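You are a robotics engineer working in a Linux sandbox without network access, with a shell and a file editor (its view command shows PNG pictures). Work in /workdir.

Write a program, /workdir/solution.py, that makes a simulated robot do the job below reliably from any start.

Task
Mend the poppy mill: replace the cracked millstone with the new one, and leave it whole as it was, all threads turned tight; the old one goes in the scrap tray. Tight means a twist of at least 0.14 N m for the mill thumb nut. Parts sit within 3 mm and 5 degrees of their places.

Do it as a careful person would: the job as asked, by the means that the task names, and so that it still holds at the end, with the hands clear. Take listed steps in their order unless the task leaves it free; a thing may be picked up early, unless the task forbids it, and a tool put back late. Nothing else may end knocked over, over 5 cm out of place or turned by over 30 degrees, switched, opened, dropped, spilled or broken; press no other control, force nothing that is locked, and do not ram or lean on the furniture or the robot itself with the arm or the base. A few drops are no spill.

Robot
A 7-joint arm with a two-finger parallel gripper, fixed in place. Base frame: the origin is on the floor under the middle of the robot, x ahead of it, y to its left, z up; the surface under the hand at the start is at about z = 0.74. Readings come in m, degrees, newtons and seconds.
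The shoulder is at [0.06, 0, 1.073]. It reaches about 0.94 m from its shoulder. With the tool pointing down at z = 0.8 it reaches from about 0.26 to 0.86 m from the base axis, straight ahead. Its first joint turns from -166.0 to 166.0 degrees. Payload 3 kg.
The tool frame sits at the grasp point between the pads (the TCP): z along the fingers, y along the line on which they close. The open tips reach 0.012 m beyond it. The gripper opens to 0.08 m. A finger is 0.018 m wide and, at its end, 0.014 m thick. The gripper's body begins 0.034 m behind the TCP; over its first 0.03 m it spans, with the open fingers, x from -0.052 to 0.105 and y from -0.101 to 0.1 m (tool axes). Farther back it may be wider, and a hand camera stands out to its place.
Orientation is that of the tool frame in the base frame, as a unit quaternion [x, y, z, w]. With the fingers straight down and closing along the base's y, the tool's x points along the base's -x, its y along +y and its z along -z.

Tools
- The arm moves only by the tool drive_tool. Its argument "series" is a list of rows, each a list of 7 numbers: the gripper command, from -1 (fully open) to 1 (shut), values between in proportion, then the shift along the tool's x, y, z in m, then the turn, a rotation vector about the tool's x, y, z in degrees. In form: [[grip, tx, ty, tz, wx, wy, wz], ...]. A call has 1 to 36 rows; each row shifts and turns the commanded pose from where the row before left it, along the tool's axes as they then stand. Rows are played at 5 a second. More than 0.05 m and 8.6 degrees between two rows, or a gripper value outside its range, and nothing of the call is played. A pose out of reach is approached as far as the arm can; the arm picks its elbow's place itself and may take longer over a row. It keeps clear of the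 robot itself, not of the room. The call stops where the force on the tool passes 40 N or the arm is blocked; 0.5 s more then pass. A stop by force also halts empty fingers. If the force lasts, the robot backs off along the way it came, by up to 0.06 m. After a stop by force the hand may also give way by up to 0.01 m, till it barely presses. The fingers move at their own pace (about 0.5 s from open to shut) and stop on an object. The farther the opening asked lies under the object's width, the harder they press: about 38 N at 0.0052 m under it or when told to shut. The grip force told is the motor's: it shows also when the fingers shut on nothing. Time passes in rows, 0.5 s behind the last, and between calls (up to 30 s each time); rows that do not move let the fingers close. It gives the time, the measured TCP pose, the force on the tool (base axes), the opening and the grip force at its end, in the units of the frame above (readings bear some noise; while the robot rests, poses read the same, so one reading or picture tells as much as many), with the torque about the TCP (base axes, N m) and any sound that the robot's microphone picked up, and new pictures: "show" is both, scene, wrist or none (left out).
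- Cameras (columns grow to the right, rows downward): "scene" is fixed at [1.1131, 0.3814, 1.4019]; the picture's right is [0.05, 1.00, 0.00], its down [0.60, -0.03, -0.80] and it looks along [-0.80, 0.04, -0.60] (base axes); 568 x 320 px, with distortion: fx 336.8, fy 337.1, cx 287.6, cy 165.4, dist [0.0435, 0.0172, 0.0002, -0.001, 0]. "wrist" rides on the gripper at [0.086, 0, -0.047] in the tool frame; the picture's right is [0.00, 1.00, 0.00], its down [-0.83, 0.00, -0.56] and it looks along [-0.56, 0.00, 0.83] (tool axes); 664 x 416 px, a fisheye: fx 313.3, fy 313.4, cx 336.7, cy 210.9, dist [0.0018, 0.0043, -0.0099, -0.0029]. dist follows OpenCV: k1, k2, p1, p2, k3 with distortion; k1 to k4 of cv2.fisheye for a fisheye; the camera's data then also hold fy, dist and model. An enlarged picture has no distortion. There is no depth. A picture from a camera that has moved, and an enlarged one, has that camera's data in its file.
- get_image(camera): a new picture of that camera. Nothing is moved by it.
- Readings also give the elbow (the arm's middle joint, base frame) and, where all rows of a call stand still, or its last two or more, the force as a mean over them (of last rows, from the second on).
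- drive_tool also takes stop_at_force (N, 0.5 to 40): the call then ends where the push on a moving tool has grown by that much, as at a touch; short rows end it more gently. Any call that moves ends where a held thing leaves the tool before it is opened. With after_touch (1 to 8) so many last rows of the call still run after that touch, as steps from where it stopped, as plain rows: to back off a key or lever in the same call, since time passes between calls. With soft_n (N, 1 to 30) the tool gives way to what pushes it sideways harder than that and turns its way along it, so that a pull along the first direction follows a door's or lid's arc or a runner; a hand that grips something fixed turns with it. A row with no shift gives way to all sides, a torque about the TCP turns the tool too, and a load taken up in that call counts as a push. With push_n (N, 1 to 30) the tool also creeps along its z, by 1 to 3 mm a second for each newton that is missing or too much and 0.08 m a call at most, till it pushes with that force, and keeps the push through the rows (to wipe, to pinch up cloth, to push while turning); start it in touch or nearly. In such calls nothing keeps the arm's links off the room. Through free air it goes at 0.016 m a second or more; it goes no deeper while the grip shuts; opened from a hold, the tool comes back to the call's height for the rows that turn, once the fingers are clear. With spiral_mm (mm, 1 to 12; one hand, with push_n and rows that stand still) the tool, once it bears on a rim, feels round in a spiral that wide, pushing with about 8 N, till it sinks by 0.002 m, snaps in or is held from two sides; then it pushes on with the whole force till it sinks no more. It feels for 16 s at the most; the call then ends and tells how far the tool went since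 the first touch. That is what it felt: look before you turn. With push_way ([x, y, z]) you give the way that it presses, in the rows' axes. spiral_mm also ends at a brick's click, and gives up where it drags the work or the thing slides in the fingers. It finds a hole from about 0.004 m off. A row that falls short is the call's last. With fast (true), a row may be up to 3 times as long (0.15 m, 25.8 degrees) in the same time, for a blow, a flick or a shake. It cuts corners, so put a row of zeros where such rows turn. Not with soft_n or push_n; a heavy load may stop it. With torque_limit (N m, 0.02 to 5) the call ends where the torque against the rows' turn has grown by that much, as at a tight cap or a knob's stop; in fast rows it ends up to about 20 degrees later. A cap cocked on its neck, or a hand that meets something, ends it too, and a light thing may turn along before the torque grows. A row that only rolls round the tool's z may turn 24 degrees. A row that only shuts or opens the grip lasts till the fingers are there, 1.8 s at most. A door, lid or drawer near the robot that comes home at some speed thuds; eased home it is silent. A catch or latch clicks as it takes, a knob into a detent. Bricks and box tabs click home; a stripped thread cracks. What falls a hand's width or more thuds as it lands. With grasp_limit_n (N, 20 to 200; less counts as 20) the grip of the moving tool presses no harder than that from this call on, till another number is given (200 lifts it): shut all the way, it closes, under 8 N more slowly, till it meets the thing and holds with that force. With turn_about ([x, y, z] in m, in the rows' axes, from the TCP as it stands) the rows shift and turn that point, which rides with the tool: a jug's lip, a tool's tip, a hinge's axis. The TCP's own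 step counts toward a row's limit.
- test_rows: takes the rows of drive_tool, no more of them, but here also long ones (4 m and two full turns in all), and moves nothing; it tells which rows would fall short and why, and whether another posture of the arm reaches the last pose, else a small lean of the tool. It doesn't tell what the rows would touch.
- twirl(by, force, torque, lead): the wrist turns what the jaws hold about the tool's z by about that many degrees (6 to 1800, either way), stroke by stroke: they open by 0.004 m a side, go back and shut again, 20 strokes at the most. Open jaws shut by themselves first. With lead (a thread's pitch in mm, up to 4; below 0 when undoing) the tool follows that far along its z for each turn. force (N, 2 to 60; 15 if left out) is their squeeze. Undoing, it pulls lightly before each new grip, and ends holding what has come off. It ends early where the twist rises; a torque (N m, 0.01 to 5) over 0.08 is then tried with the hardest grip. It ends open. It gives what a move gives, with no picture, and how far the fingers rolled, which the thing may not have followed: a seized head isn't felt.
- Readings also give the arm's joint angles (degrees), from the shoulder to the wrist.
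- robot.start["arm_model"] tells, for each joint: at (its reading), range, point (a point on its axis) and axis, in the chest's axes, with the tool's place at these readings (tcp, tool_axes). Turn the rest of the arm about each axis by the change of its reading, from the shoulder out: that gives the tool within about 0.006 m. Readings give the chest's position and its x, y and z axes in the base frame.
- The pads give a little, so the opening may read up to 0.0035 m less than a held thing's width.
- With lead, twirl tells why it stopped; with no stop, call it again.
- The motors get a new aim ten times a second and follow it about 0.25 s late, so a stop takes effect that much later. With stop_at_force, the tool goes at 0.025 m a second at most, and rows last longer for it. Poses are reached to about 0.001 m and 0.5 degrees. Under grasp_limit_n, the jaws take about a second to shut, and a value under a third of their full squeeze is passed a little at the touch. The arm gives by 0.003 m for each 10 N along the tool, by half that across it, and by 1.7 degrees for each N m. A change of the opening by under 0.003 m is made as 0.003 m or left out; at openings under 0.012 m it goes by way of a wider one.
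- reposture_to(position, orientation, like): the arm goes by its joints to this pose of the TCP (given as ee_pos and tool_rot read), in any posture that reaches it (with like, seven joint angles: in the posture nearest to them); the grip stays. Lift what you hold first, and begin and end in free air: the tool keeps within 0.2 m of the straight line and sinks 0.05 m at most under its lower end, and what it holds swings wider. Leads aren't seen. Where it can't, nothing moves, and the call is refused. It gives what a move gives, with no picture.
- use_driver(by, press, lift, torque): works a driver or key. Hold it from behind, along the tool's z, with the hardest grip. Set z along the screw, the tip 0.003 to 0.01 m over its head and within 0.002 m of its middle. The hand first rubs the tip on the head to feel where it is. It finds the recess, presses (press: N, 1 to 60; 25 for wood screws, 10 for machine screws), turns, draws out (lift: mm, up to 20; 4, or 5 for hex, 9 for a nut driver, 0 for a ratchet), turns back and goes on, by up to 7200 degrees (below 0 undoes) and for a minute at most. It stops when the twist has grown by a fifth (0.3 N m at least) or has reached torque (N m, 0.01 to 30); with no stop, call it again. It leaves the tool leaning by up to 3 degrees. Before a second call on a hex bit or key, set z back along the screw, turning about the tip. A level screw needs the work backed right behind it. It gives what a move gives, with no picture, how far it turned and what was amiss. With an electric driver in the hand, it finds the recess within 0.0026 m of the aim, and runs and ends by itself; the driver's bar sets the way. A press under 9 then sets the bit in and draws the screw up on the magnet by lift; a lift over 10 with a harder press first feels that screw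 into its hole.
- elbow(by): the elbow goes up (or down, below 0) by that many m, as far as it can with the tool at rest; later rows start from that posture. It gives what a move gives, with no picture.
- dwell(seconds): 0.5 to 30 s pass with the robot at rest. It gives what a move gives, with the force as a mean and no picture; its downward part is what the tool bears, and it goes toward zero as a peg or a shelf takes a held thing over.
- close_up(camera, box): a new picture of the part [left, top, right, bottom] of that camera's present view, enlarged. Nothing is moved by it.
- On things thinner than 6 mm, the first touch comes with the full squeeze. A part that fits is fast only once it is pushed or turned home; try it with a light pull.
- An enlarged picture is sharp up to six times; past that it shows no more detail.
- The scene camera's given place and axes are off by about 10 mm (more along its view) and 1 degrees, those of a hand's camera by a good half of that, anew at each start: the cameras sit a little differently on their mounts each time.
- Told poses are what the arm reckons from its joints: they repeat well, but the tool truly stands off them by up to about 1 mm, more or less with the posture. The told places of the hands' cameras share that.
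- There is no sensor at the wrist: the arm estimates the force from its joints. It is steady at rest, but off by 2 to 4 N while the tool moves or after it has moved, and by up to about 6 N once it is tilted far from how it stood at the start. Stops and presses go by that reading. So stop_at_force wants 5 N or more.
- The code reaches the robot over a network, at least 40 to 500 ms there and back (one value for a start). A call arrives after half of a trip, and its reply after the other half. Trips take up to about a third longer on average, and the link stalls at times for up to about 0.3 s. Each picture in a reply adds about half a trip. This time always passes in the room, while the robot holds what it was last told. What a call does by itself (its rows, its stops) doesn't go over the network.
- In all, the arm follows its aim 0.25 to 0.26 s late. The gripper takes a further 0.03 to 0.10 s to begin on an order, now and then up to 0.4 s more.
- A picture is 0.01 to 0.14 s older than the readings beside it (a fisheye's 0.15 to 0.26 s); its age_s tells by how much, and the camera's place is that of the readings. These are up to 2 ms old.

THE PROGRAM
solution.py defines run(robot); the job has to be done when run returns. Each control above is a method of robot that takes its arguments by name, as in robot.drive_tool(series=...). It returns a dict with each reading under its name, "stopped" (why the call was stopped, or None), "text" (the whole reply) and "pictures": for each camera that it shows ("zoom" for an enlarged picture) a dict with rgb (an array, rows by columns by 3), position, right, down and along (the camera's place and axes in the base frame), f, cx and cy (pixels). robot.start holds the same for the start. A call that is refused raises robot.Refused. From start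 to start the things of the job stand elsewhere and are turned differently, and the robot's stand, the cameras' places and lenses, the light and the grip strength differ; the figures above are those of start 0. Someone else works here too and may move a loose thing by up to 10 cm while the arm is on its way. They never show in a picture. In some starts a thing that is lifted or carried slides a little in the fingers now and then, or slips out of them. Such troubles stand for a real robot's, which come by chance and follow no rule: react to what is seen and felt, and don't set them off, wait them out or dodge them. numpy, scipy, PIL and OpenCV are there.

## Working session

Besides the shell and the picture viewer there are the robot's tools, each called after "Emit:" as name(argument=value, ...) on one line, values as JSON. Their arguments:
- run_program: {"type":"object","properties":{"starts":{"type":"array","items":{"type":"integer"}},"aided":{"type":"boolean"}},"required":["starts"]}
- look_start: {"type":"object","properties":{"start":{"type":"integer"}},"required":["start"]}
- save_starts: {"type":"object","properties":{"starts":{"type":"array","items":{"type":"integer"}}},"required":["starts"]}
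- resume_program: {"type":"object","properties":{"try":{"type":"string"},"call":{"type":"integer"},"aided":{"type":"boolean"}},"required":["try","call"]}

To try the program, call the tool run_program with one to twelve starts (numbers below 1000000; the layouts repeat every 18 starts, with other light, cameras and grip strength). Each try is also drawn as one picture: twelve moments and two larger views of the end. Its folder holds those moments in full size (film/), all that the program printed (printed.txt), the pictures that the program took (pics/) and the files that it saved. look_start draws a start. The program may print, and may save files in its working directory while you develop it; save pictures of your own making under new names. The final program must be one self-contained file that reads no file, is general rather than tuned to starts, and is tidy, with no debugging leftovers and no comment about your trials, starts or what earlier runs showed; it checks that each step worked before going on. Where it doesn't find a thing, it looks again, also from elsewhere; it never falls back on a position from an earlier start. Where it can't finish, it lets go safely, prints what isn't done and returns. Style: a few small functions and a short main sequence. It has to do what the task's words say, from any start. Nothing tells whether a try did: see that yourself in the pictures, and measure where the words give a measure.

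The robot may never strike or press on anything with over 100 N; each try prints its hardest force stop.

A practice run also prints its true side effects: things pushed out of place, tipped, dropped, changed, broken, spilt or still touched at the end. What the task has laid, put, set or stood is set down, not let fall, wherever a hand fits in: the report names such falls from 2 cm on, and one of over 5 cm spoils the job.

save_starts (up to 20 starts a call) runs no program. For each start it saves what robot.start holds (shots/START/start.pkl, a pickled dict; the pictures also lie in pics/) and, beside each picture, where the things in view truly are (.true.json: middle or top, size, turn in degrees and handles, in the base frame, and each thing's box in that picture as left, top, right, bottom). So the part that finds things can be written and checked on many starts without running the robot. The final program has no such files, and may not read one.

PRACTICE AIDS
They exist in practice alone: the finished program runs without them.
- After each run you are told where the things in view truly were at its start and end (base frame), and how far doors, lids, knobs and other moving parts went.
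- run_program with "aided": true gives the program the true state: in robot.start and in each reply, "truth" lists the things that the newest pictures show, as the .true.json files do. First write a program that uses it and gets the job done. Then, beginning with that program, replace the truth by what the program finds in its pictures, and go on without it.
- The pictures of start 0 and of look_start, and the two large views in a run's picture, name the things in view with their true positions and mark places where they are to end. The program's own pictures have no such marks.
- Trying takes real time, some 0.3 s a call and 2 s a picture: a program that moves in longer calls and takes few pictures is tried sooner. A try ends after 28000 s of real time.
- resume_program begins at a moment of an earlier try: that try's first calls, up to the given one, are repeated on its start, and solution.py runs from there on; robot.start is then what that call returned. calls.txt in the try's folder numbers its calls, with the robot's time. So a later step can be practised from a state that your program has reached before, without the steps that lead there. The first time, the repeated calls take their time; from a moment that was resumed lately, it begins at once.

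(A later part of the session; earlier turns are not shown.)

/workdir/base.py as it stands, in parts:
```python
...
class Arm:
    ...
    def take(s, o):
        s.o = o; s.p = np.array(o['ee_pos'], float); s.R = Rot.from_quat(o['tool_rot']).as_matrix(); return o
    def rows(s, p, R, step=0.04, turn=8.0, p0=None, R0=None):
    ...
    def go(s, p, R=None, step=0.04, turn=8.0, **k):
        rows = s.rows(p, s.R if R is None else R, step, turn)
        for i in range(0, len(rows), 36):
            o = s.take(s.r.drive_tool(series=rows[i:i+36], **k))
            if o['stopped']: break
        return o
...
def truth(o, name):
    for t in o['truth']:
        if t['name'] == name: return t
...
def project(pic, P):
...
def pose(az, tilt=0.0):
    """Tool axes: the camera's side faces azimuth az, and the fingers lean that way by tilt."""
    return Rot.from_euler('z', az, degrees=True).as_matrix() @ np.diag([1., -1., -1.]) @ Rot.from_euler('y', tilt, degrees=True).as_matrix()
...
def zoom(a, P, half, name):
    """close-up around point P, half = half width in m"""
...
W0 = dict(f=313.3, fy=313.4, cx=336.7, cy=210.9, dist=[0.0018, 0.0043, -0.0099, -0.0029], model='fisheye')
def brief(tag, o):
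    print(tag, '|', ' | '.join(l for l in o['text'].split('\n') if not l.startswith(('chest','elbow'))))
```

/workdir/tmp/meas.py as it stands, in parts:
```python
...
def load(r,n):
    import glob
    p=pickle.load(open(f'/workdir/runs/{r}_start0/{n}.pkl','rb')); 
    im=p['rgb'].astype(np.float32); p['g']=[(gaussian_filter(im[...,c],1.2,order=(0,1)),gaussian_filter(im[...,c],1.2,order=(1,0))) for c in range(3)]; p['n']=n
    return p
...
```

View /workdir/tmp/a.png

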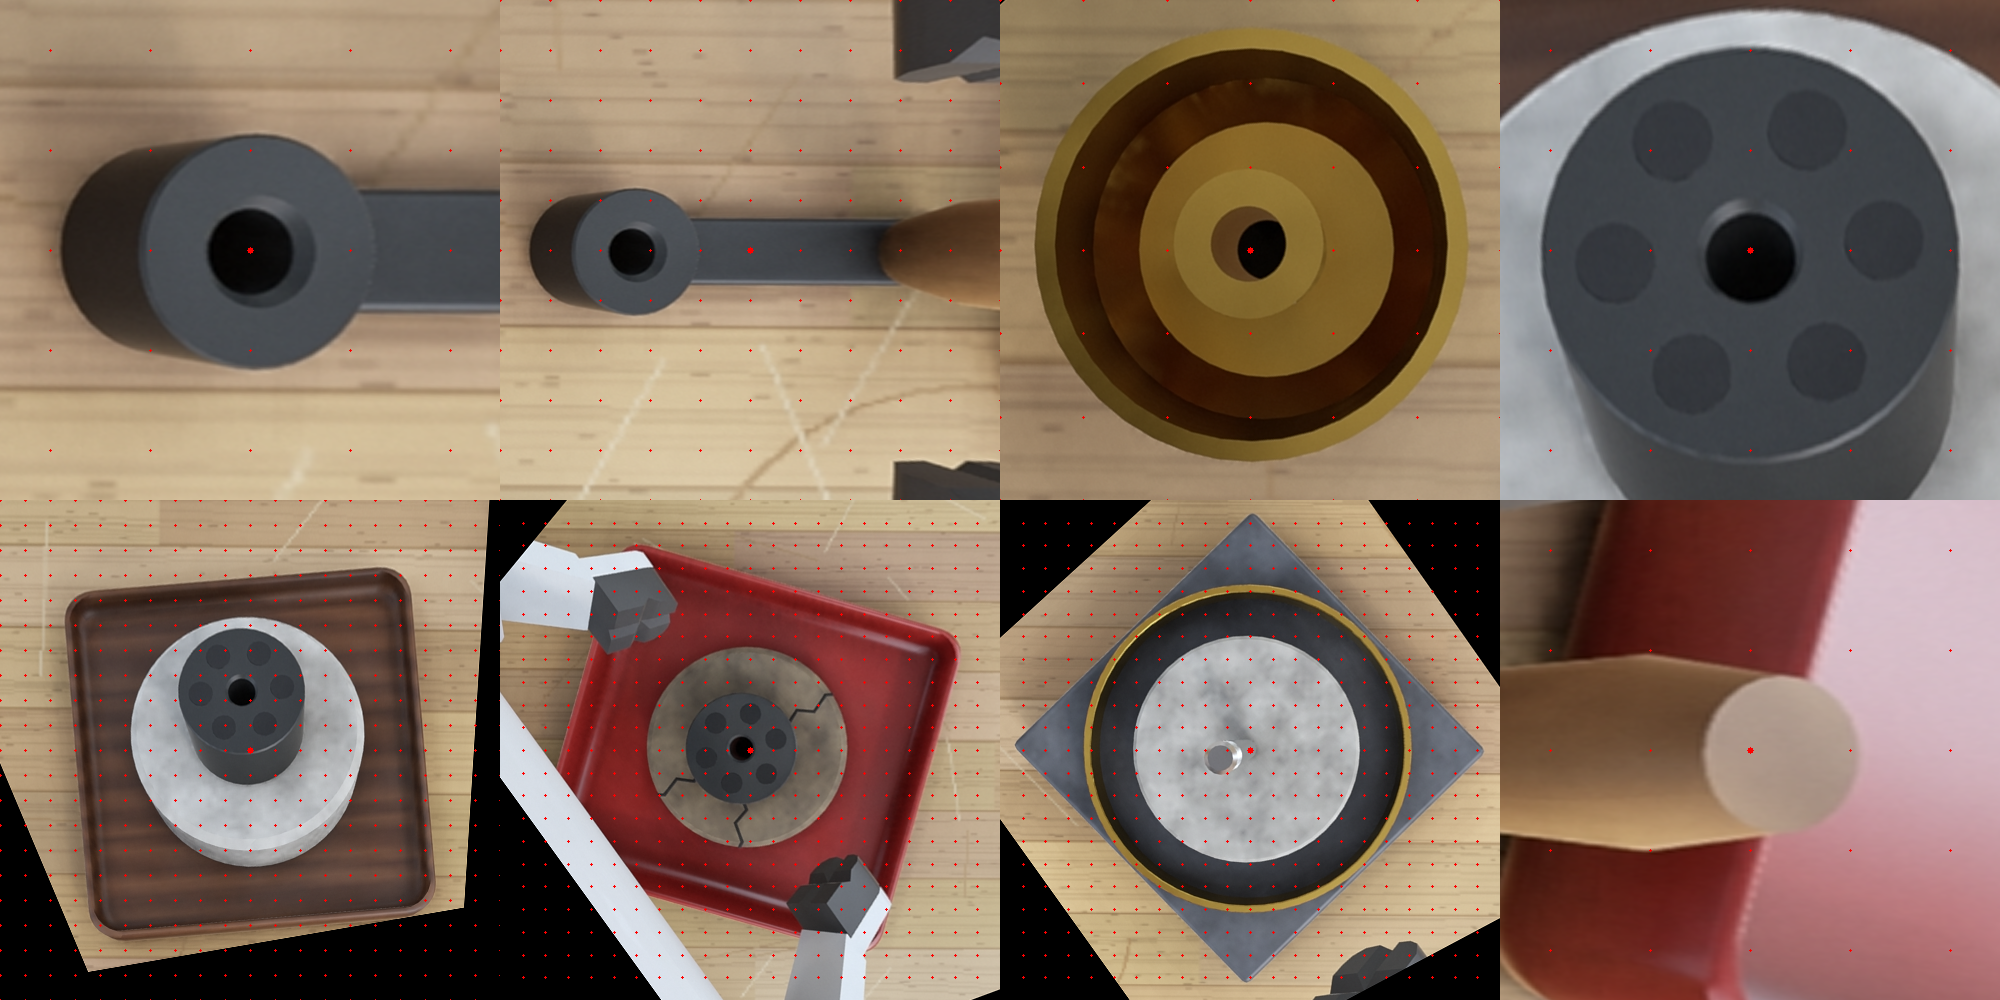

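```bash
cd /workdir; cat > body.py <<'EOF'
def campose(a):
    z = a.r.close_up(camera='wrist', box=[300,180,380,260])['pictures']['zoom']; return z['position']
def run(robot):
    a = Arm(robot)
    m = np.array([0.6, 0.0, 1.0])
    o = a.go(m, pose(180)); brief('a', o)
    print('cam', campose(a), campose(a), campose(a))
    o = a.take(robot.drive_tool(series=[[-1,0,0,0,0,0,0]]*2)); brief('b', o); print(campose(a))
    for d in ([0.001,0,0],[0.0005,0,0],[0.0003,0,0],[-0.0003,0,0],[-0.0005,0,0],[-0.001,0,0],[0,0.0005,0],[0,-0.0005,0],[0,0,0.0005],[0,0,-0.0005]):
        p0 = a.p.copy(); o = a.take(robot.drive_tool(series=[[-1,*(a.R.T@d).tolist(),0,0,0]]+[[-1,0,0,0,0,0,0]])); print(d, (a.p-p0).round(4))
    t = robot.test_rows(series=[[-1,0,0,0,0,0,-90],[-1,0,0,0,0,0,-90],[-1,0,0,0,0,50,0],[-1,0,0,0.3,0,0,0]]); print(t)
    t = robot.test_rows(series=[[-1,0,0,0,0,0,-90]]); print(t)
    a.go(m, pose(270)); o = a.go(m, pose(360)); brief('c', o)
    o = a.go([0.8,-0.02,1.0], pose(360, 50)); brief('d', o)
    o = a.go([0.93,-0.02,0.95], pose(375, 50)); brief('e', o)
    t = robot.test_rows(series=a.rows([0.935,-0.005,0.785], a.R)); print(t['text'])
    o = a.take(robot.elbow(by=0.2)); brief('elbow', o); print(o['elbow'])
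    o = a.go([0.6,0.0,1.0], pose(360, 50)); brief('f', o)
    o = a.take(robot.elbow(by=0.2)); brief('elbow', o); print(o['elbow'])
    o = a.take(robot.reposture_to(position=[0.6,0,1.0], orientation=Rot.from_matrix(pose(360,50)).as_quat().tolist(), like=[0,0,0,130,0,-10,-180])); brief('rep', o)
    o = a.go([0.6,0.0,1.05], pose(360, 50)); brief('g', o)
    o = a.go([0.6,0.1,1.0], pose(360, 50)); brief('h', o)
    o = a.go([0.8,0.0,1.0], pose(360, 50)); brief('i', o)
    o = a.go([0.93,-0.02,0.95], pose(375, 50)); brief('j', o)
    t = robot.test_rows(series=a.rows([0.935,-0.005,0.785], a.R)); print(t['text'])
EOF
cat base.py body.py > solution.py
```

```text
(no output)
```

Emit:
run_program(starts=[10], aided=true)

```text
start 10: the program ran to its end; ended at 42 s after 32 calls; force stops 0; side effects: none; picture: runs/006_start10/film.png
truly, at the start (base frame, m): poppy mill middle [0.707, 0.074, 0.82], turned -54.0 degrees; new millstone middle [0.536, 0.26, 0.765], turned -64.0 degrees; brass seed cup middle [0.707, 0.074, 0.853], turned -54.0 degrees; mill crank middle [0.733, 0.056, 0.889], turned -34.0 degrees; mill thumb nut middle [0.707, 0.074, 0.893], turned -54.0 degrees; cracked millstone middle [0.707, 0.074, 0.815], turned -54.0 degrees; scrap top [0.958, -0.005, 0.744], turned -40.0 degrees
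truly, at the end (base frame, m): poppy mill middle [0.707, 0.074, 0.82], turned -54.0 degrees; brass seed cup middle [0.707, 0.074, 0.853], turned -54.0 degrees; mill crank middle [0.733, 0.056, 0.889], turned -34.0 degrees; cracked millstone middle [0.707, 0.074, 0.815], turned -54.0 degrees; scrap top [0.958, -0.005, 0.744], turned -40.0 degrees; scrap tray middle [0.958, -0.005, 0.751], turned -40.0 degrees; poppy mill leaflet middle [0.938, 0.356, 0.873], turned -45.0 degrees
 -0.056] | wrist_force: [1.9, 0.2, -0.1] | wrist_torque: [-0.28, 0.23, 0.01] | finger_gap: 0.0801 | finger_force: 0.1 | joint angles: [-23.9, 59.4, 31.3, 73.1, -16.6, 6.2, -197.1] | out of reach, approached as far as the arm can: row 1
[0.359, -0.086, 1.173]
f | clock: 31.7 | ee_pos: [0.5997, -0.0007, 1.0007] | tool_rot: [0.906, 0.0, 0.424, 0.0] | wrist_force: [2.6, -0.7, -0.2] | wrist_torque: [-0.29, 0.29, 0.0] | finger_gap: 0.0801 | finger_force: 0.0 | joint angles: [-8.1, 2.5, 8.2, 154.1, 0.4, -26.9, -180.8] | joints allow a turn about the tool's z of: [300.0, -30.0]
elbow | clock: 32.7 | ee_pos: [0.6002, -0.0001, 1.0006] | tool_rot: [0.906, 0.001, 0.423, 0.0] | wrist_force: [2.0, -0.3, -0.6] | wrist_torque: [-0.33, 0.21, 0.0] | finger_gap: 0.0801 | finger_force: 0.0 | joint angles: [-8.0, 2.5, 8.2, 154.0, 0.6, -26.5, -180.9] | out of reach, approached as far as the arm can: row 1
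[0.1561, -0.002, 1.3849]
rep | clock: 35.0 | ee_pos: [0.6001, -0.0005, 0.9996] | tool_rot: [0.906, 0.001, 0.423, 0.001] | wrist_force: [1.6, -0.4, -0.3] | wrist_torque: [-0.26, 0.22, -0.03] | finger_gap: 0.0801 | finger_force: 0.0 | joint angles: [-8.0, 2.7, 8.2, 154.0, 0.7, -26.7, -181.0]
g | clock: 36.1 | ee_pos: [0.5999, 0.0008, 1.0511] | tool_rot: [0.906, 0.001, 0.422, 0.0] | wrist_force: [2.7, -0.4, -0.9] | wrist_torque: [-0.3, 0.24, -0.05] | finger_gap: 0.0801 | finger_force: 0.0 | joint angles: [-7.8, -6.1, 6.8, 153.5, -4.4, -17.5, -176.1] | joints allow a turn about the tool's z of: [360.0, -100.0]
h | clock: 37.4 | ee_pos: [0.6009, 0.0995, 0.999] | tool_rot: [0.906, -0.001, 0.423, 0.0] | wrist_force: [1.6, -1.3, -1.3] | wrist_torque: [-0.27, 0.07, 0.04] | finger_gap: 0.0801 | finger_force: 0.0 | joint angles: [-4.8, 6.7, 27.7, 147.7, 43.0, -29.2, -206.5] | joints allow a turn about the tool's z of: [330.0, 0.0]
i | clock: 40.1 | ee_pos: [0.7995, 0.0013, 1.0005] | tool_rot: [0.906, -0.001, 0.423, 0.0] | wrist_force: [2.0, 0.6, -1.1] | wrist_torque: [-0.32, 0.18, -0.07] | finger_gap: 0.0801 | finger_force: 0.1 | joint angles: [-0.3, 27.8, 2.6, 113.3, 12.0, -11.4, -191.3] | joints allow a turn about the tool's z of: [360.0, -100.0]
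j | clock: 41.8 | ee_pos: [0.9297, -0.0208, 0.9491] | tool_rot: [0.9, 0.121, 0.416, -0.054] | wrist_force: [2.4, 0.6, -1.6] | wrist_torque: [-0.4, 0.04, -0.04] | finger_gap: 0.0801 | finger_force: 0.1 | joint angles: [-25.5, 60.3, 33.2, 72.5, -22.9, 7.6, -193.0] | joints allow a turn about the tool's z of: [360.0, -30.0]
every row is in reach
```

```bash
cd /workdir; sed -e 's/| tool_rot[^|]*//; s/| wrist_torque[^|]*//; s/| finger[^|]*//g' runs/006_start10/printed.txt | cut -c1-600
```

```text
a | clock: 2.6 | ee_pos: [0.5998, 0.0002, 0.9991] | wrist_force: [-0.1, -0.4, -0.4] | joint angles: [-0.7, 3.5, 0.7, 125.3, -0.2, 51.3, 0.2] | joints allow a turn about the tool's z of: [120.0, -210.0]
cam [5.1340e-01 9.0000e-04 1.0469e+00] [5.1330e-01 6.0000e-04 1.0471e+00] [5.1320e-01 6.0000e-04 1.0472e+00]
b | clock: 4.8 | ee_pos: [0.5999, 0.0002, 0.9994] | wrist_force: [0.3, -0.8, 0.2] | mean force: [0.44, -0.88, 0.16] | joint angles: [-0.7, 3.4, 0.7, 125.4, -0.1, 51.2, 0.0] | joints allow a turn about the tool's z of: [120.0, -210.0]
[5.1320e-01 5.0000e-04 1.0472e+00]
[0.001, 0, 0] [ 0.0009 -0.0004  0.0004]
[0.0005, 0, 0] [0.0001 0.0001 0.0001]
[0.0003, 0, 0] [ 0.0006  0.0007 -0.0001]
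[-0.0003, 0, 0] [0. 0. 0.]
[-0.0005, 0, 0] [-0.0008 -0.0007  0.0001]
[-0.001, 0, 0] [-0.0008 -0.0003 -0.0002]
[0, 0.0005, 0] [-0.0006  0.0006  0.    ]
[0, -0.0005, 0] [ 0.      0.     -0.0001]
[0, 0, 0.0005] [0. 0. 0.]
[0, 0, -0.0005] [0. 0. 0.]
{'stopped': None, 'text': 'every row is in reach', 'every row is in reach': '', 'truth': [{'name': 'poppy mill', 'centre': [0.707, 0.074, 0.82], 'size': [0.15, 0.15, 0.161], 'yaw': -54.0, 'tilt': 0, 'foot_top_z': [0.74, 0.901]}, {'name': 'new millstone', 'centre': [0.536, 0.26, 0.765], 'size': [0.088, 0.088, 0.042], 'yaw': -64.0, 'tilt': 0, 'foot_top_z': [0.744, 0.786]}, {'name': 'brass seed cup', 'centre': [0.707, 0.074, 0.853], 'size': [0.054, 0.054, 0.034], 'yaw': -54.0, 'tilt': 0, 'foot_top_z': [0.836, 0.87]}, {'name': 'mill crank', 'centre': [0.733, 0.056, 0.889], 'size': [0.087, 0.024, 0
{'stopped': None, 'text': 'every row is in reach', 'every row is in reach': '', 'truth': [{'name': 'poppy mill', 'centre': [0.707, 0.074, 0.82], 'size': [0.15, 0.15, 0.161], 'yaw': -54.0, 'tilt': 0, 'foot_top_z': [0.74, 0.901]}, {'name': 'new millstone', 'centre': [0.536, 0.26, 0.765], 'size': [0.088, 0.088, 0.042], 'yaw': -64.0, 'tilt': 0, 'foot_top_z': [0.744, 0.786]}, {'name': 'brass seed cup', 'centre': [0.707, 0.074, 0.853], 'size': [0.054, 0.054, 0.034], 'yaw': -54.0, 'tilt': 0, 'foot_top_z': [0.836, 0.87]}, {'name': 'mill crank', 'centre': [0.733, 0.056, 0.889], 'size': [0.087, 0.024, 0
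c | clock: 23.3 | ee_pos: [0.6, -0.0005, 0.9997] | wrist_force: [-0.7, -2.1, 0.0] | joint angles: [-5.7, 3.4, 5.6, 125.5, -0.3, 51.0, -179.7] | joints allow a turn about the tool's z of: [300.0, -30.0]
d | clock: 25.6 | ee_pos: [0.8, -0.0197, 1.0006] | wrist_force: [2.1, 0.3, -0.6] | joint angles: [-5.2, 27.8, 3.1, 113.4, -4.3, -11.1, -178.6] | joints allow a turn about the tool's z of: [360.0, -100.0]
e | clock: 27.8 | ee_pos: [0.9296, -0.0203, 0.9513] | wrist_force: [2.0, 0.3, -1.4] | joint angles: [-26.0, 60.5, 33.8, 72.6, -24.6, 6.9, -191.6] | joints allow a turn about the tool's z of: [360.0, -30.0]
every row is in reach
elbow | clock: 29.2 | ee_pos: [0.9301, -0.02, 0.9506] | wrist_force: [1.9, 0.2, -0.1] | joint angles: [-23.9, 59.4, 31.3, 73.1, -16.6, 6.2, -197.1] | out of reach, approached as far as the arm can: row 1
[0.359, -0.086, 1.173]
f | clock: 31.7 | ee_pos: [0.5997, -0.0007, 1.0007] | wrist_force: [2.6, -0.7, -0.2] | joint angles: [-8.1, 2.5, 8.2, 154.1, 0.4, -26.9, -180.8] | joints allow a turn about the tool's z of: [300.0, -30.0]
elbow | clock: 32.7 | ee_pos: [0.6002, -0.0001, 1.0006] | wrist_force: [2.0, -0.3, -0.6] | joint angles: [-8.0, 2.5, 8.2, 154.0, 0.6, -26.5, -180.9] | out of reach, approached as far as the arm can: row 1
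[0.1561, -0.002, 1.3849]
rep | clock: 35.0 | ee_pos: [0.6001, -0.0005, 0.9996] | wrist_force: [1.6, -0.4, -0.3] | joint angles: [-8.0, 2.7, 8.2, 154.0, 0.7, -26.7, -181.0]
g | clock: 36.1 | ee_pos: [0.5999, 0.0008, 1.0511] | wrist_force: [2.7, -0.4, -0.9] | joint angles: [-7.8, -6.1, 6.8, 153.5, -4.4, -17.5, -176.1] | joints allow a turn about the tool's z of: [360.0, -100.0]
h | clock: 37.4 | ee_pos: [0.6009, 0.0995, 0.999] | wrist_force: [1.6, -1.3, -1.3] | joint angles: [-4.8, 6.7, 27.7, 147.7, 43.0, -29.2, -206.5] | joints allow a turn about the tool's z of: [330.0, 0.0]
i | clock: 40.1 | ee_pos: [0.7995, 0.0013, 1.0005] | wrist_force: [2.0, 0.6, -1.1] | joint angles: [-0.3, 27.8, 2.6, 113.3, 12.0, -11.4, -191.3] | joints allow a turn about the tool's z of: [360.0, -100.0]
j | clock: 41.8 | ee_pos: [0.9297, -0.0208, 0.9491] | wrist_force: [2.4, 0.6, -1.6] | joint angles: [-25.5, 60.3, 33.2, 72.5, -22.9, 7.6, -193.0] | joints allow a turn about the tool's z of: [360.0, -30.0]
every row is in reach
```

```bash
cd /workdir/tmp; cat > kin.py <<'EOF'
import sys; sys.path.insert(0,'/workdir')
from base import *
import pickle
class Kin:
    def __init__(s, start):
        m = start['arm_model']; s.at = np.radians(m['at']); s.lim = np.radians(m['range'])
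        s.point = np.array(m['point']) + start['chest position']; s.axis = np.array(m['axis']); s.axis /= np.linalg.norm(s.axis,axis=1)[:,None]
        s.tcp = np.array(m['tcp']) + start['chest position']; s.R = Rot.from_matrix(np.array(m['tool_axes']).T).as_matrix()
    def fk(s, q):
        R, t = np.eye(3), np.zeros(3); P = []; A = []
        for p, a, Q in zip(s.point, s.axis, Rot.from_rotvec(s.axis * (q - s.at)[:, None]).as_matrix()):
            P.append(R @ p + t); A.append(R @ a); t = t + R @ (p - Q @ p); R = R @ Q
        return R @ s.tcp + t, R @ s.R, np.array(P), np.array(A)
    def track(s, q, p, R, W=np.ones(7), k=0.0):
        for _ in range(4):
            p0, R0, P, A = s.fk(q); e = np.r_[p - p0, 0.3*Rot.from_matrix(R @ R0.T).as_rotvec()]
            J = np.vstack([np.cross(A, p0 - P).T, 0.3*A.T]) * W
            q = np.clip(q + W * (J.T @ np.linalg.solve(J @ J.T + 1e-5*np.eye(6), e)), *s.lim.T)
        return q
if __name__=='__main__':
    K=Kin(pickle.load(open('/workdir/shots/10/start.pkl','rb')))
    segs=[([-0.7,3.5,0.7,125.3,-0.2,51.3,0.2],[([.6,0,1],270,0),([.6,0,1],360,0)],[-5.7,3.4,5.6,125.5,-0.3,51.0,-179.7]),
    ([-5.2,27.8,3.1,113.4,-4.3,-11.1,-178.6],[([0.93,-0.02,0.95],375,50)],[-26.0,60.5,33.8,72.6,-24.6,6.9,-191.6]),
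    ([-23.9,59.4,31.3,73.1,-16.6,6.2,-197.1],[([.6,0,1],360,50)],[-8.1,2.5,8.2,154.1,0.4,-26.9,-180.8]),
    ([-7.8,-6.1,6.8,153.5,-4.4,-17.5,-176.1],[([.6,0.1,1],360,50)],[-4.8,6.7,27.7,147.7,43.0,-29.2,-206.5]),
    ([41.9,-0.4,34.1,154.3,-118.2,34.0,-28.6],[([.259,.457,.833],36.5,50)],[39.8,18.7,29.8,143.0,-130.0,41.2,-27.3]),
    ([37.4,-4.2,29.8,146.3,-110.5,23.6,-44.6],[([.617,.476,.96],36.5,50),([.617,.476,.783],36.5,50)],[16.7,55.0,24.3,89.3,-147.3,15.8,-49.6]),
    ([12.0,6.9,54.2,136.7,-9.2,39.6,97.9],[([.43,.46,.95],180,0),([.43,.46,.755],180,0)],[19.6,44.5,30.3,113.2,-40.2,33.3,77.3]),
    ([-18.5,21.9,85.5,134.8,-30.2,47.5,-204.8],[([.259,.457,.95],336.5,0),([.259,.457,.95],266.5,0),([.42,.35,.95],266.5,0),([.42,.35,.7556],266.5,0)],[11.7,34.1,26.9,131.5,-41.0,23.0,-12.6])]
    for q0,ws,q1 in segs:
        q=np.radians(q0)
        for p,az,t in ws:
            p0,R0,_,_=K.fk(q); w=Rot.from_matrix(R0.T@pose(az,t)).as_rotvec()
            for f in np.linspace(0,1,30)[1:]: q=K.track(q,p0+(np.array(p)-p0)*f,R0@Rot.from_rotvec(w*f).as_matrix())
        print(np.degrees(q).round(1),'\n',np.array(q1),(K.fk(np.radians(q1))[0]-p).round(4))
    # room
    def ray(pic,u,v,z):
        x=cv2.undistortPoints(np.array([[[u,v]]],float),np.array([[pic['f'],0,pic['cx']],[0,pic['fy'],pic['cy']],[0,0,1]]),pic['dist'])[0,0]
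        d=pic['right']*x[0]+pic['down']*x[1]+pic['along']; return (pic['position']+d*(z-pic['position'][2])/d[2]).round(3)
    ims=[]
    for i in (1,0,9,4):
        pic=pickle.load(open(f'/workdir/shots/{i}/start.pkl','rb'))['pictures']['scene']
        row=[]
        for z in (0.74,0.0):
            s=np.arange(-1,1.4,0.005); X,Y=np.meshgrid(s,-s+0.6)
            u=project(pic,np.stack([X.ravel(),Y.ravel(),z+0*X.ravel()],1)).astype(np.float32).reshape(*X.shape,2)
            im=cv2.remap(pic['rgb'][:,:,::-1],u[...,0],u[...,1],cv2.INTER_LINEAR)
            for a in np.arange(-1,1.4,0.2):
                for b in np.arange(-0.8,1.6,0.2): cv2.circle(im,(int((a+1)/.005),int((1.6-b)/.005)),1 if abs(a)+abs(b)>1e-6 else 4,(255,0,0),-1)
            row.append(im)
        ims.append(np.vstack(row))
    cv2.imwrite('a.png',np.hstack(ims))
EOF
python3 kin.py
```

```text
[  -5.7    3.5    5.7  125.4   -0.4   51.2 -179.7] 
 [  -5.7    3.4    5.6  125.5   -0.3   51.  -179.7] [ 0.     -0.0009  0.    ]
[ -23.5   59.1   30.7   73.1  -15.1    6.5 -198.2] 
 [ -26.    60.5   33.8   72.6  -24.6    6.9 -191.6] [-0.0002 -0.0002  0.0015]
[ -15.9    2.6   16.3  154.     1.9  -26.5 -181.9] 
 [  -8.1    2.5    8.2  154.1    0.4  -26.9 -180.8] [-0.0001  0.0004  0.0012]
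[  -3.6    6.3   26.5  147.8   43.   -28.7 -206.4] 
 [  -4.8    6.7   27.7  147.7   43.   -29.2 -206.5] [ 0.0005 -0.0004 -0.0008]
[  39.6   18.6   29.6  142.7 -129.3   39.8  -29.2] 
 [  39.8   18.7   29.8  143.  -130.    41.2  -27.3] [-0.0002  0.0003 -0.    ]
[  17.    55.1   23.5   88.6 -145.    14.2  -52.3] 
 [  16.7   55.    24.3   89.3 -147.3   15.8  -49.6] [-0.0013  0.0015  0.0001]
[ 19.2  44.4  30.6 113.5 -40.6  33.1  77.7] 
 [ 19.6  44.5  30.3 113.2 -40.2  33.3  77.3] [-0.0002  0.0014 -0.0007]
[ 11.7  34.   26.9 131.7 -41.4  22.5 -12.9] 
 [ 11.7  34.1  26.9 131.5 -41.   23.  -12.6] [ 0.0004 -0.0008 -0.0004]
```

View /workdir/tmp/a.png

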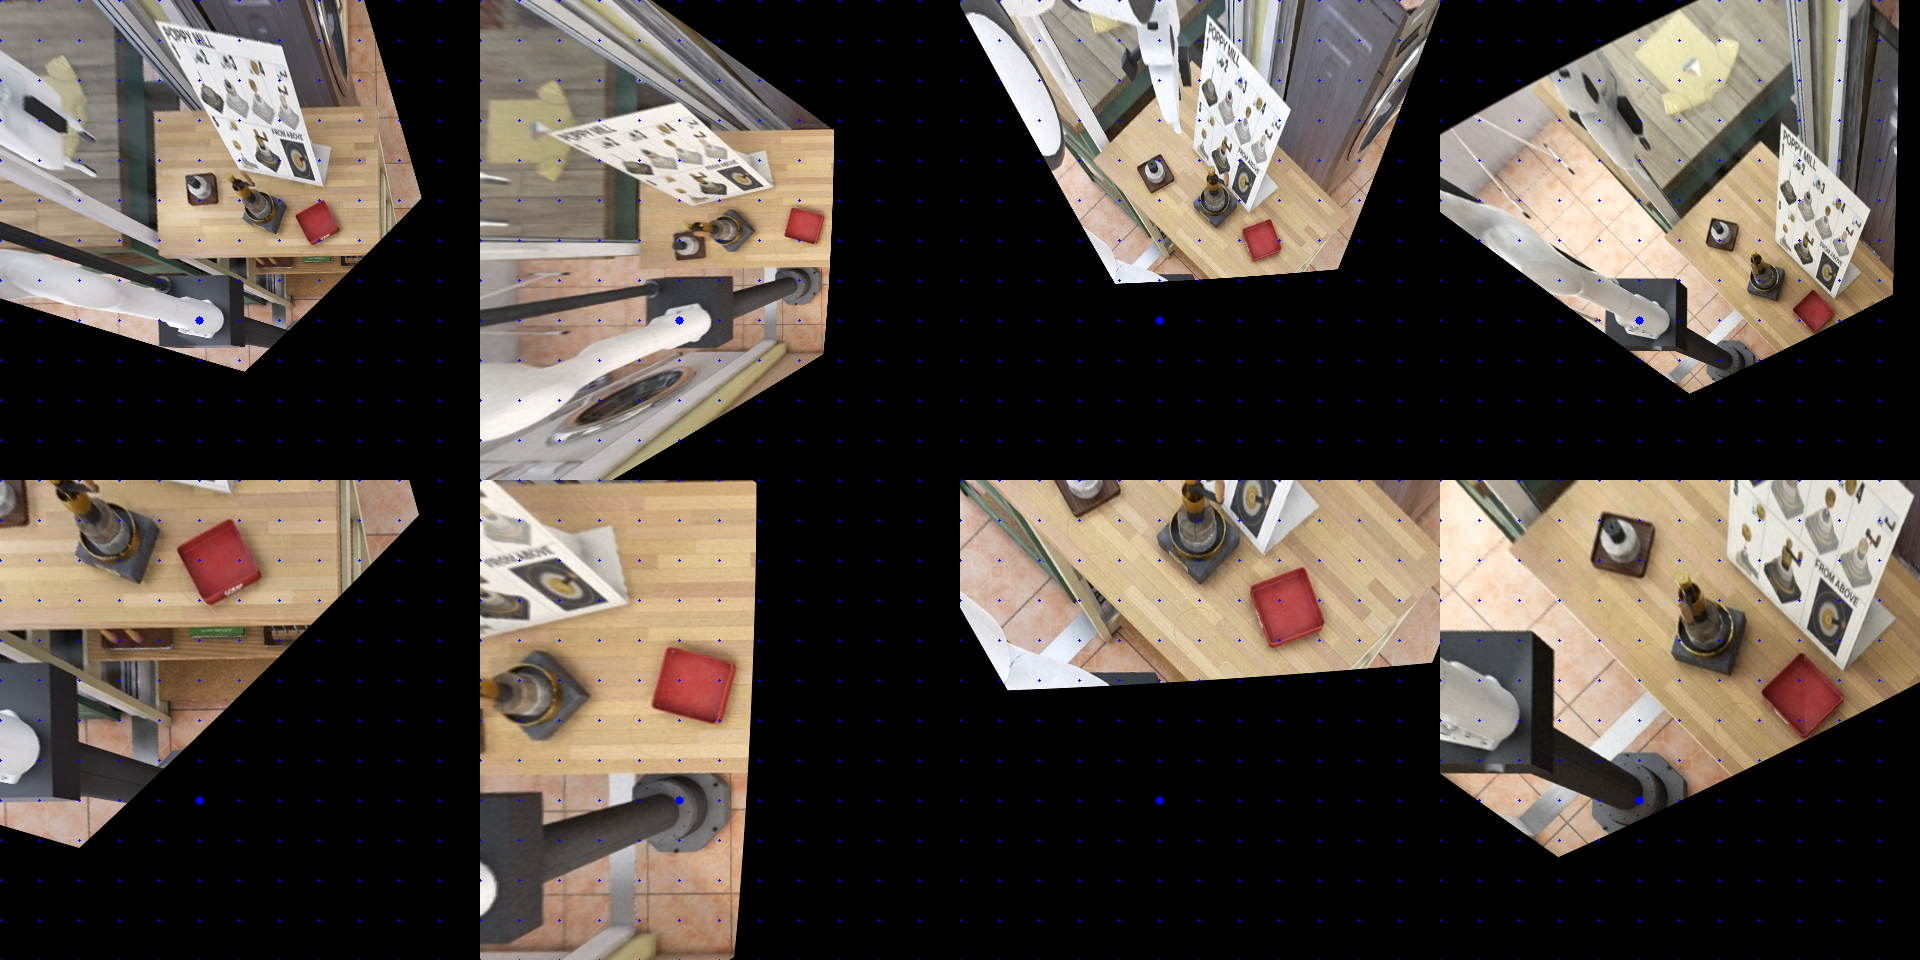

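```bash
cd /workdir; cat > body.py <<'EOF'
import pickle
def azt(R):
    y = R[:,1]; az = np.degrees(np.arctan2(y[0], -y[1])); h = np.array([np.cos(np.radians(az)), np.sin(np.radians(az)), 0])
    return az, np.degrees(np.arctan2(R[:,2] @ h, -R[2,2]))
def bearing(p): return np.degrees(np.arctan2(p[1], p[0]-0.06))
def glide(a, p, rel, tilt, **k):
    az0, t0 = azt(a.R); b0 = bearing(a.p); az0 = b0 + (az0 - b0 - 45) % 360 + 45
    A = np.r_[a.p, az0, t0]; B = np.r_[p, bearing(p) + rel, tilt]; d = B - A
    n = int(np.ceil(max(np.linalg.norm(d[:3])/0.04, np.hypot(*d[3:])/8, 1))); rows = []; p0, R0 = a.p, a.R
    for i in range(1, n+1):
        s = A + d*i/n; R = pose(*s[3:]); rows.append([a.grip, *(R0.T @ (s[:3]-p0)).tolist(), *Rot.from_matrix(R0.T @ R).as_rotvec(degrees=True).tolist()]); p0, R0 = s[:3], R
    rows += [[a.grip,0,0,0,0,0,0]]*3
    for i in range(0, len(rows), 36): o = a.take(a.r.drive_tool(series=rows[i:i+36], **k))
    return o
def run(robot):
    global W0
    a = Arm(robot); D = {'start': robot.start}
    m = np.array(truth(robot.start, 'poppy mill')['centre']); m[2] = 0
    def over(name, b, r):
        o = glide(a, [0.06 + r*np.cos(np.radians(b)), r*np.sin(np.radians(b)), 1.22], 180, 15); brief(name, o)
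        g = robot.get_image(camera='wrist'); D[name] = dict(g['pictures']['wrist'], p=a.p, R=a.R, truth=g['truth'])
    over('o0', bearing(a.p), 0.40)
    b = bearing(m); r = np.hypot(m[0]-0.06, m[1]) - 0.14
    s = 1 if bearing(a.p) < b else -1
    over('o1', b - 24*s, r); over('o2', b + 24*s, r); over('o3', b, r)
    for k, (rel, t, z) in enumerate([(180,0,1.0),(100,0,0.95),(200,0,0.95),(290,0,0.95),(290,45,0.97)]):
        o = glide(a, m + [0,0,z], rel, t); brief('cal', o)
        D[f'c{k}'] = zoom(a, m + [0,0,0.82], 0.095, 'x')
    pickle.dump(D, open('data.pkl','wb'))
EOF
cat base.py body.py > solution.py
```

```text
(no output)
```

Emit:
run_program(starts=[0,1,2,3,4,5,6,7,8,9,10,11], aided=true)

```text
start 0: the program ran to its end; ended at 27 s after 18 calls; force stops 0; side effects: none; picture: runs/007_start0/film.png
truly, at the start (base frame, m): poppy mill middle [0.259, 0.457, 0.82], turned -45.0 degrees; new millstone middle [0.033, 0.386, 0.765], turned 5.0 degrees; brass seed cup middle [0.259, 0.457, 0.853], turned -45.0 degrees; mill crank middle [0.289, 0.443, 0.889], turned -25.0 degrees; mill thumb nut middle [0.259, 0.457, 0.893], turned -45.0 degrees; cracked millstone middle [0.259, 0.457, 0.815], turned -45.0 degrees; scrap top [0.617, 0.476, 0.744], turned -15.0 degrees; poppy mill leaflet middle [0.228, 0.725, 0.873], turned 12.0 degrees; small wooden tray middle [0.033, 0.386, 0.746], turned 5.0 degrees
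truly, at the end (base frame, m): poppy mill middle [0.259, 0.457, 0.82], turned -45.0 degrees; new millstone middle [0.033, 0.386, 0.765], turned 5.0 degrees; brass seed cup middle [0.259, 0.457, 0.853], turned -45.0 degrees; mill crank middle [0.289, 0.443, 0.889], turned -25.0 degrees; mill thumb nut middle [0.259, 0.457, 0.893], turned -45.0 degrees; cracked millstone middle [0.259, 0.457, 0.815], turned -45.0 degrees; scrap top [0.617, 0.476, 0.744], turned -15.0 degrees; poppy mill leaflet middle [0.228, 0.725, 0.873], turned 12.0 degrees; small wooden tray middle [0.033, 0.386, 0.746], turned 5.0 degrees; scrap tray middle [0.617, 0.476, 0.751], turned -15.0 degrees
ock: 8.0 | ee_pos: [0.3251, 0.2439, 1.2192] | tool_rot: [-0.362, 0.923, -0.048, -0.122] | wrist_force: [-2.8, -1.1, 1.1] | mean force: [-2.29, -1.23, 1.12] | wrist_torque: [0.04, -0.27, 0.14] | finger_gap: 0.08 | finger_force: 0.2 | joint angles: [68.9, -27.6, -20.3, 120.4, -7.0, 100.6, 8.7] | joints allow a turn about the tool's z of: [120.0, -280.0]
o3 | clock: 10.1 | ee_pos: [0.2029, 0.3286, 1.2202] | tool_rot: [-0.542, 0.83, -0.071, -0.112] | wrist_force: [0.3, -0.6, 1.1] | mean force: [-0.35, -0.54, 0.85] | wrist_torque: [0.05, -0.04, 0.03] | finger_gap: 0.08 | finger_force: 0.0 | joint angles: [79.1, -26.1, -10.0, 120.4, -3.0, 100.4, 4.3] | joints allow a turn about the tool's z of: [120.0, -260.0]
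cal | clock: 12.7 | ee_pos: [0.2595, 0.4578, 1.0006] | tool_rot: [-0.55, 0.835, 0.001, 0.002] | wrist_force: [-0.5, -0.3, -0.4] | mean force: [-0.23, 0.04, -0.55] | wrist_torque: [-0.02, 0.0, 0.02] | finger_gap: 0.08 | finger_force: 0.0 | joint angles: [76.4, -3.3, -9.9, 133.6, -0.8, 49.4, 0.3] | joints allow a turn about the tool's z of: [110.0, -210.0]
cal | clock: 16.2 | ee_pos: [0.2588, 0.4572, 0.9503] | tool_rot: [0.12, 0.993, 0.0, 0.003] | wrist_force: [-0.4, -0.3, -0.6] | mean force: [-0.37, -0.37, -0.66] | wrist_torque: [-0.04, -0.04, -0.08] | finger_gap: 0.08 | finger_force: 0.0 | joint angles: [73.1, 1.6, -6.5, 136.2, -0.2, 42.1, 80.5] | joints allow a turn about the tool's z of: [30.0, -280.0]
cal | clock: 20.2 | ee_pos: [0.2589, 0.4567, 0.9505] | tool_rot: [-0.684, 0.73, -0.001, -0.003] | wrist_force: [-2.0, 0.1, 0.4] | mean force: [-2.13, 0.29, 0.32] | wrist_torque: [-0.14, -0.14, 0.14] | finger_gap: 0.08 | finger_force: 0.0 | joint angles: [68.5, 1.7, -2.0, 136.0, 0.3, 42.6, -20.1] | joints allow a turn about the tool's z of: [140.0, -180.0]
cal | clock: 23.9 | ee_pos: [0.2589, 0.4574, 0.9503] | tool_rot: [1.0, -0.029, -0.001, -0.004] | wrist_force: [-1.3, 0.2, -0.4] | mean force: [-1.25, 0.28, -0.46] | wrist_torque: [-0.1, 0.0, 0.13] | finger_gap: 0.08 | finger_force: 0.1 | joint angles: [64.7, 1.5, 1.8, 136.5, 0.3, 41.6, -110.5] | joints allow a turn about the tool's z of: [230.0, -90.0]
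cal | clock: 26.4 | ee_pos: [0.2595, 0.4568, 0.9699] | tool_rot: [0.924, -0.027, 0.382, 0.012] | wrist_force: [-1.2, 1.5, -1.5] | mean force: [-1.09, 1.37, -1.3] | wrist_torque: [-0.03, -0.42, 0.07] | finger_gap: 0.08 | finger_force: 0.0 | joint angles: [69.4, 0.7, 8.4, 138.2, -61.3, 52.9, -54.7] | joints allow a turn about the tool's z of: [170.0, -150.0]

start 1: the program ran to its end; ended at 29 s after 18 calls; force stops 0; side effects: none; picture: runs/007_start1/film.png
truly, at the start (base frame, m): poppy mill middle [0.363, 0.504, 0.82], turned -22.0 degrees; new millstone middle [0.049, 0.629, 0.765], turned 4.0 degrees; brass seed cup middle [0.363, 0.504, 0.853], turned -22.0 degrees; mill crank middle [0.396, 0.503, 0.889], turned -2.0 degrees; mill thumb nut middle [0.363, 0.504, 0.893], turned -22.0 degrees; cracked millstone middle [0.363, 0.504, 0.815], turned -22.0 degrees; scrap top [0.616, 0.45, 0.744], turned 27.0 degrees
truly, at the end (base frame, m): poppy mill middle [0.363, 0.504, 0.82], turned -22.0 degrees; new millstone middle [0.049, 0.629, 0.765], turned 4.0 degrees; brass seed cup middle [0.363, 0.504, 0.853], turned -22.0 degrees; mill crank middle [0.396, 0.503, 0.889], turned -2.0 degrees; mill thumb nut middle [0.363, 0.504, 0.893], turned -22.0 degrees; cracked millstone middle [0.363, 0.504, 0.815], turned -22.0 degrees; scrap top [0.616, 0.45, 0.744], turned 27.0 degrees; poppy mill leaflet middle [0.458, 0.774, 0.873], turned -13.0 degrees; scrap tray middle [0.616, 0.45, 0.751], turned 27.0 degrees; small wooden tray middle [0.049, 0.629, 0.746], turned 4.0 degrees
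ock: 8.8 | ee_pos: [0.4264, 0.2562, 1.2206] | tool_rot: [-0.297, 0.946, -0.037, -0.124] | wrist_force: [0.2, 0.0, -0.8] | mean force: [0.86, -0.47, -1.01] | wrist_torque: [-0.02, 0.11, -0.09] | finger_gap: 0.08 | finger_force: 0.0 | joint angles: [69.0, -12.0, -30.3, 105.8, -4.6, 99.6, 5.0] | joints allow a turn about the tool's z of: [110.0, -270.0]
o3 | clock: 11.3 | ee_pos: [0.2909, 0.384, 1.2186] | tool_rot: [-0.487, 0.863, -0.067, -0.115] | wrist_force: [0.1, 1.0, -2.4] | mean force: [0.13, 0.78, -1.96] | wrist_torque: [-0.04, 0.0, 0.03] | finger_gap: 0.08 | finger_force: 0.0 | joint angles: [77.6, -10.3, -16.7, 105.7, -2.5, 99.5, 2.6] | joints allow a turn about the tool's z of: [110.0, -210.0]
cal | clock: 14.2 | ee_pos: [0.3632, 0.5048, 1.0006] | tool_rot: [-0.492, 0.871, 0.001, 0.002] | wrist_force: [0.7, -0.8, -2.0] | mean force: [1.16, -0.67, -1.28] | wrist_torque: [0.19, 0.14, -0.05] | finger_gap: 0.08 | finger_force: 0.0 | joint angles: [79.3, 11.8, -21.2, 115.1, 5.3, 53.7, -3.5] | joints allow a turn about the tool's z of: [150.0, -210.0]
cal | clock: 17.7 | ee_pos: [0.363, 0.504, 0.9503] | tool_rot: [0.18, 0.984, 0.001, -0.001] | wrist_force: [1.2, -0.8, 0.1] | mean force: [1.24, -0.91, -0.1] | wrist_torque: [0.07, 0.14, -0.07] | finger_gap: 0.08 | finger_force: 0.1 | joint angles: [84.2, 16.7, -26.3, 117.5, 10.1, 47.8, 72.8] | joints allow a turn about the tool's z of: [70.0, -290.0]
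cal | clock: 21.8 | ee_pos: [0.3627, 0.504, 0.9504] | tool_rot: [-0.633, 0.774, -0.002, -0.002] | wrist_force: [-0.1, 0.5, -0.2] | mean force: [0.11, 0.74, -0.62] | wrist_torque: [0.12, 0.15, -0.21] | finger_gap: 0.08 | finger_force: 0.1 | joint angles: [74.4, 15.7, -16.0, 117.3, 5.5, 47.9, -23.3] | joints allow a turn about the tool's z of: [170.0, -190.0]
cal | clock: 25.8 | ee_pos: [0.3626, 0.5041, 0.95] | tool_rot: [0.996, -0.092, 0.001, -0.002] | wrist_force: [1.3, -0.8, -1.1] | mean force: [1.36, -0.7, -0.93] | wrist_torque: [0.04, 0.17, -0.02] | finger_gap: 0.08 | finger_force: 0.1 | joint angles: [61.2, 15.0, -2.3, 117.8, 0.8, 47.0, -110.9] | joints allow a turn about the tool's z of: [240.0, -100.0]
cal | clock: 28.5 | ee_pos: [0.3635, 0.5037, 0.9697] | tool_rot: [0.92, -0.089, 0.38, 0.036] | wrist_force: [0.1, -1.2, 0.3] | mean force: [0.02, -1.42, 0.47] | wrist_torque: [-0.03, 0.05, -0.15] | finger_gap: 0.08 | finger_force: 0.2 | joint angles: [82.5, 13.9, -14.6, 121.7, -56.3, 51.4, -61.0] | joints allow a turn about the tool's z of: [180.0, -150.0]

start 2: the program ran to its end; ended at 29 s after 18 calls; force stops 0; side effects: none; picture: runs/007_start2/film.png
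truly, at the start (base frame, m): poppy mill middle [0.282, 0.51, 0.82], turned 9.0 degrees; new millstone middle [0.055, 0.568, 0.765], turned 4.0 degrees; brass seed cup middle [0.282, 0.51, 0.853], turned 9.0 degrees; mill crank middle [0.31, 0.525, 0.889], turned 29.0 degrees; mill thumb nut middle [0.282, 0.51, 0.893], turned 9.0 degrees; cracked millstone middle [0.282, 0.51, 0.815], turned 9.0 degrees; scrap top [0.651, 0.554, 0.744], turned -14.0 degrees
truly, at the end (base frame, m): poppy mill middle [0.282, 0.51, 0.82], turned 9.0 degrees; new millstone middle [0.055, 0.568, 0.765], turned 4.0 degrees; brass seed cup middle [0.282, 0.51, 0.853], turned 9.0 degrees; mill crank middle [0.31, 0.525, 0.889], turned 29.0 degrees; mill thumb nut middle [0.282, 0.51, 0.893], turned 9.0 degrees; cracked millstone middle [0.282, 0.51, 0.815], turned 9.0 degrees; scrap top [0.651, 0.554, 0.744], turned -14.0 degrees; small wooden tray middle [0.055, 0.568, 0.746], turned 4.0 degrees; poppy mill leaflet middle [0.283, 0.863, 0.873], turned -17.0 degrees; scrap tray middle [0.651, 0.554, 0.751], turned -14.0 degrees
0]
o2 | clock: 7.6 | ee_pos: [0.0565, 0.4162, 1.2189] | tool_rot: [0.703, -0.699, 0.093, 0.093] | wrist_force: [1.6, -4.0, 0.6] | mean force: [1.28, -3.78, 0.66] | wrist_torque: [0.57, 0.24, 0.11] | finger_gap: 0.0802 | finger_force: 0.1 | joint angles: [68.3, -16.6, 18.9, 111.5, 4.2, 99.3, -4.6] | joints allow a turn about the tool's z of: [130.0, -210.0]
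o3 | clock: 10.2 | ee_pos: [0.226, 0.382, 1.2203] | tool_rot: [-0.543, 0.83, -0.072, -0.109] | wrist_force: [0.1, -1.1, 1.4] | mean force: [0.34, -1.08, 1.25] | wrist_torque: [0.14, 0.11, 0.08] | finger_gap: 0.0802 | finger_force: 0.1 | joint angles: [56.3, -15.8, 8.7, 111.4, 1.8, 99.2, -2.0] | joints allow a turn about the tool's z of: [120.0, -210.0]
cal | clock: 13.2 | ee_pos: [0.282, 0.5104, 1.0003] | tool_rot: [-0.549, 0.836, -0.002, 0.001] | wrist_force: [0.9, -4.7, 0.7] | mean force: [1.19, -4.07, 0.5] | wrist_torque: [0.45, -0.01, 0.0] | finger_gap: 0.0802 | finger_force: 0.1 | joint angles: [55.2, 6.2, 11.5, 122.0, -1.9, 52.0, 1.3] | joints allow a turn about the tool's z of: [120.0, -210.0]
cal | clock: 17.1 | ee_pos: [0.2822, 0.5102, 0.95] | tool_rot: [0.118, 0.993, 0.0, -0.001] | wrist_force: [-1.8, -3.5, 1.1] | mean force: [-1.84, -3.35, 1.3] | wrist_torque: [0.46, -0.18, 0.04] | finger_gap: 0.0802 | finger_force: 0.1 | joint angles: [63.3, 10.4, 3.2, 124.4, -0.7, 45.3, 80.4] | joints allow a turn about the tool's z of: [40.0, -320.0]
cal | clock: 21.4 | ee_pos: [0.2818, 0.5105, 0.9499] | tool_rot: [-0.684, 0.729, -0.002, -0.002] | wrist_force: [1.9, -3.0, 1.5] | mean force: [1.95, -3.12, 1.54] | wrist_torque: [0.28, 0.27, 0.04] | finger_gap: 0.0802 | finger_force: 0.0 | joint angles: [53.2, 10.8, 13.5, 124.2, -3.7, 45.6, -17.2] | joints allow a turn about the tool's z of: [140.0, -220.0]
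cal | clock: 25.4 | ee_pos: [0.2822, 0.5101, 0.9498] | tool_rot: [1.0, -0.03, 0.0, -0.003] | wrist_force: [0.2, -1.5, -0.7] | mean force: [0.23, -1.53, -0.66] | wrist_torque: [0.18, 0.11, -0.05] | finger_gap: 0.0802 | finger_force: 0.1 | joint angles: [47.8, 10.9, 19.0, 124.6, -4.8, 44.9, -106.9] | joints allow a turn about the tool's z of: [230.0, -100.0]
cal | clock: 28.2 | ee_pos: [0.2822, 0.5104, 0.9695] | tool_rot: [0.923, -0.028, 0.383, 0.01] | wrist_force: [1.5, -2.6, 2.2] | mean force: [1.69, -2.69, 2.42] | wrist_torque: [0.39, 0.37, 0.4] | finger_gap: 0.0802 | finger_force: 0.0 | joint angles: [62.3, 9.5, 14.9, 127.3, -62.5, 55.0, -56.3] | joints allow a turn about the tool's z of: [170.0, -150.0]

start 3: the program ran to its end; ended at 29 s after 18 calls; force stops 0; side effects: none; picture: runs/007_start3/film.png
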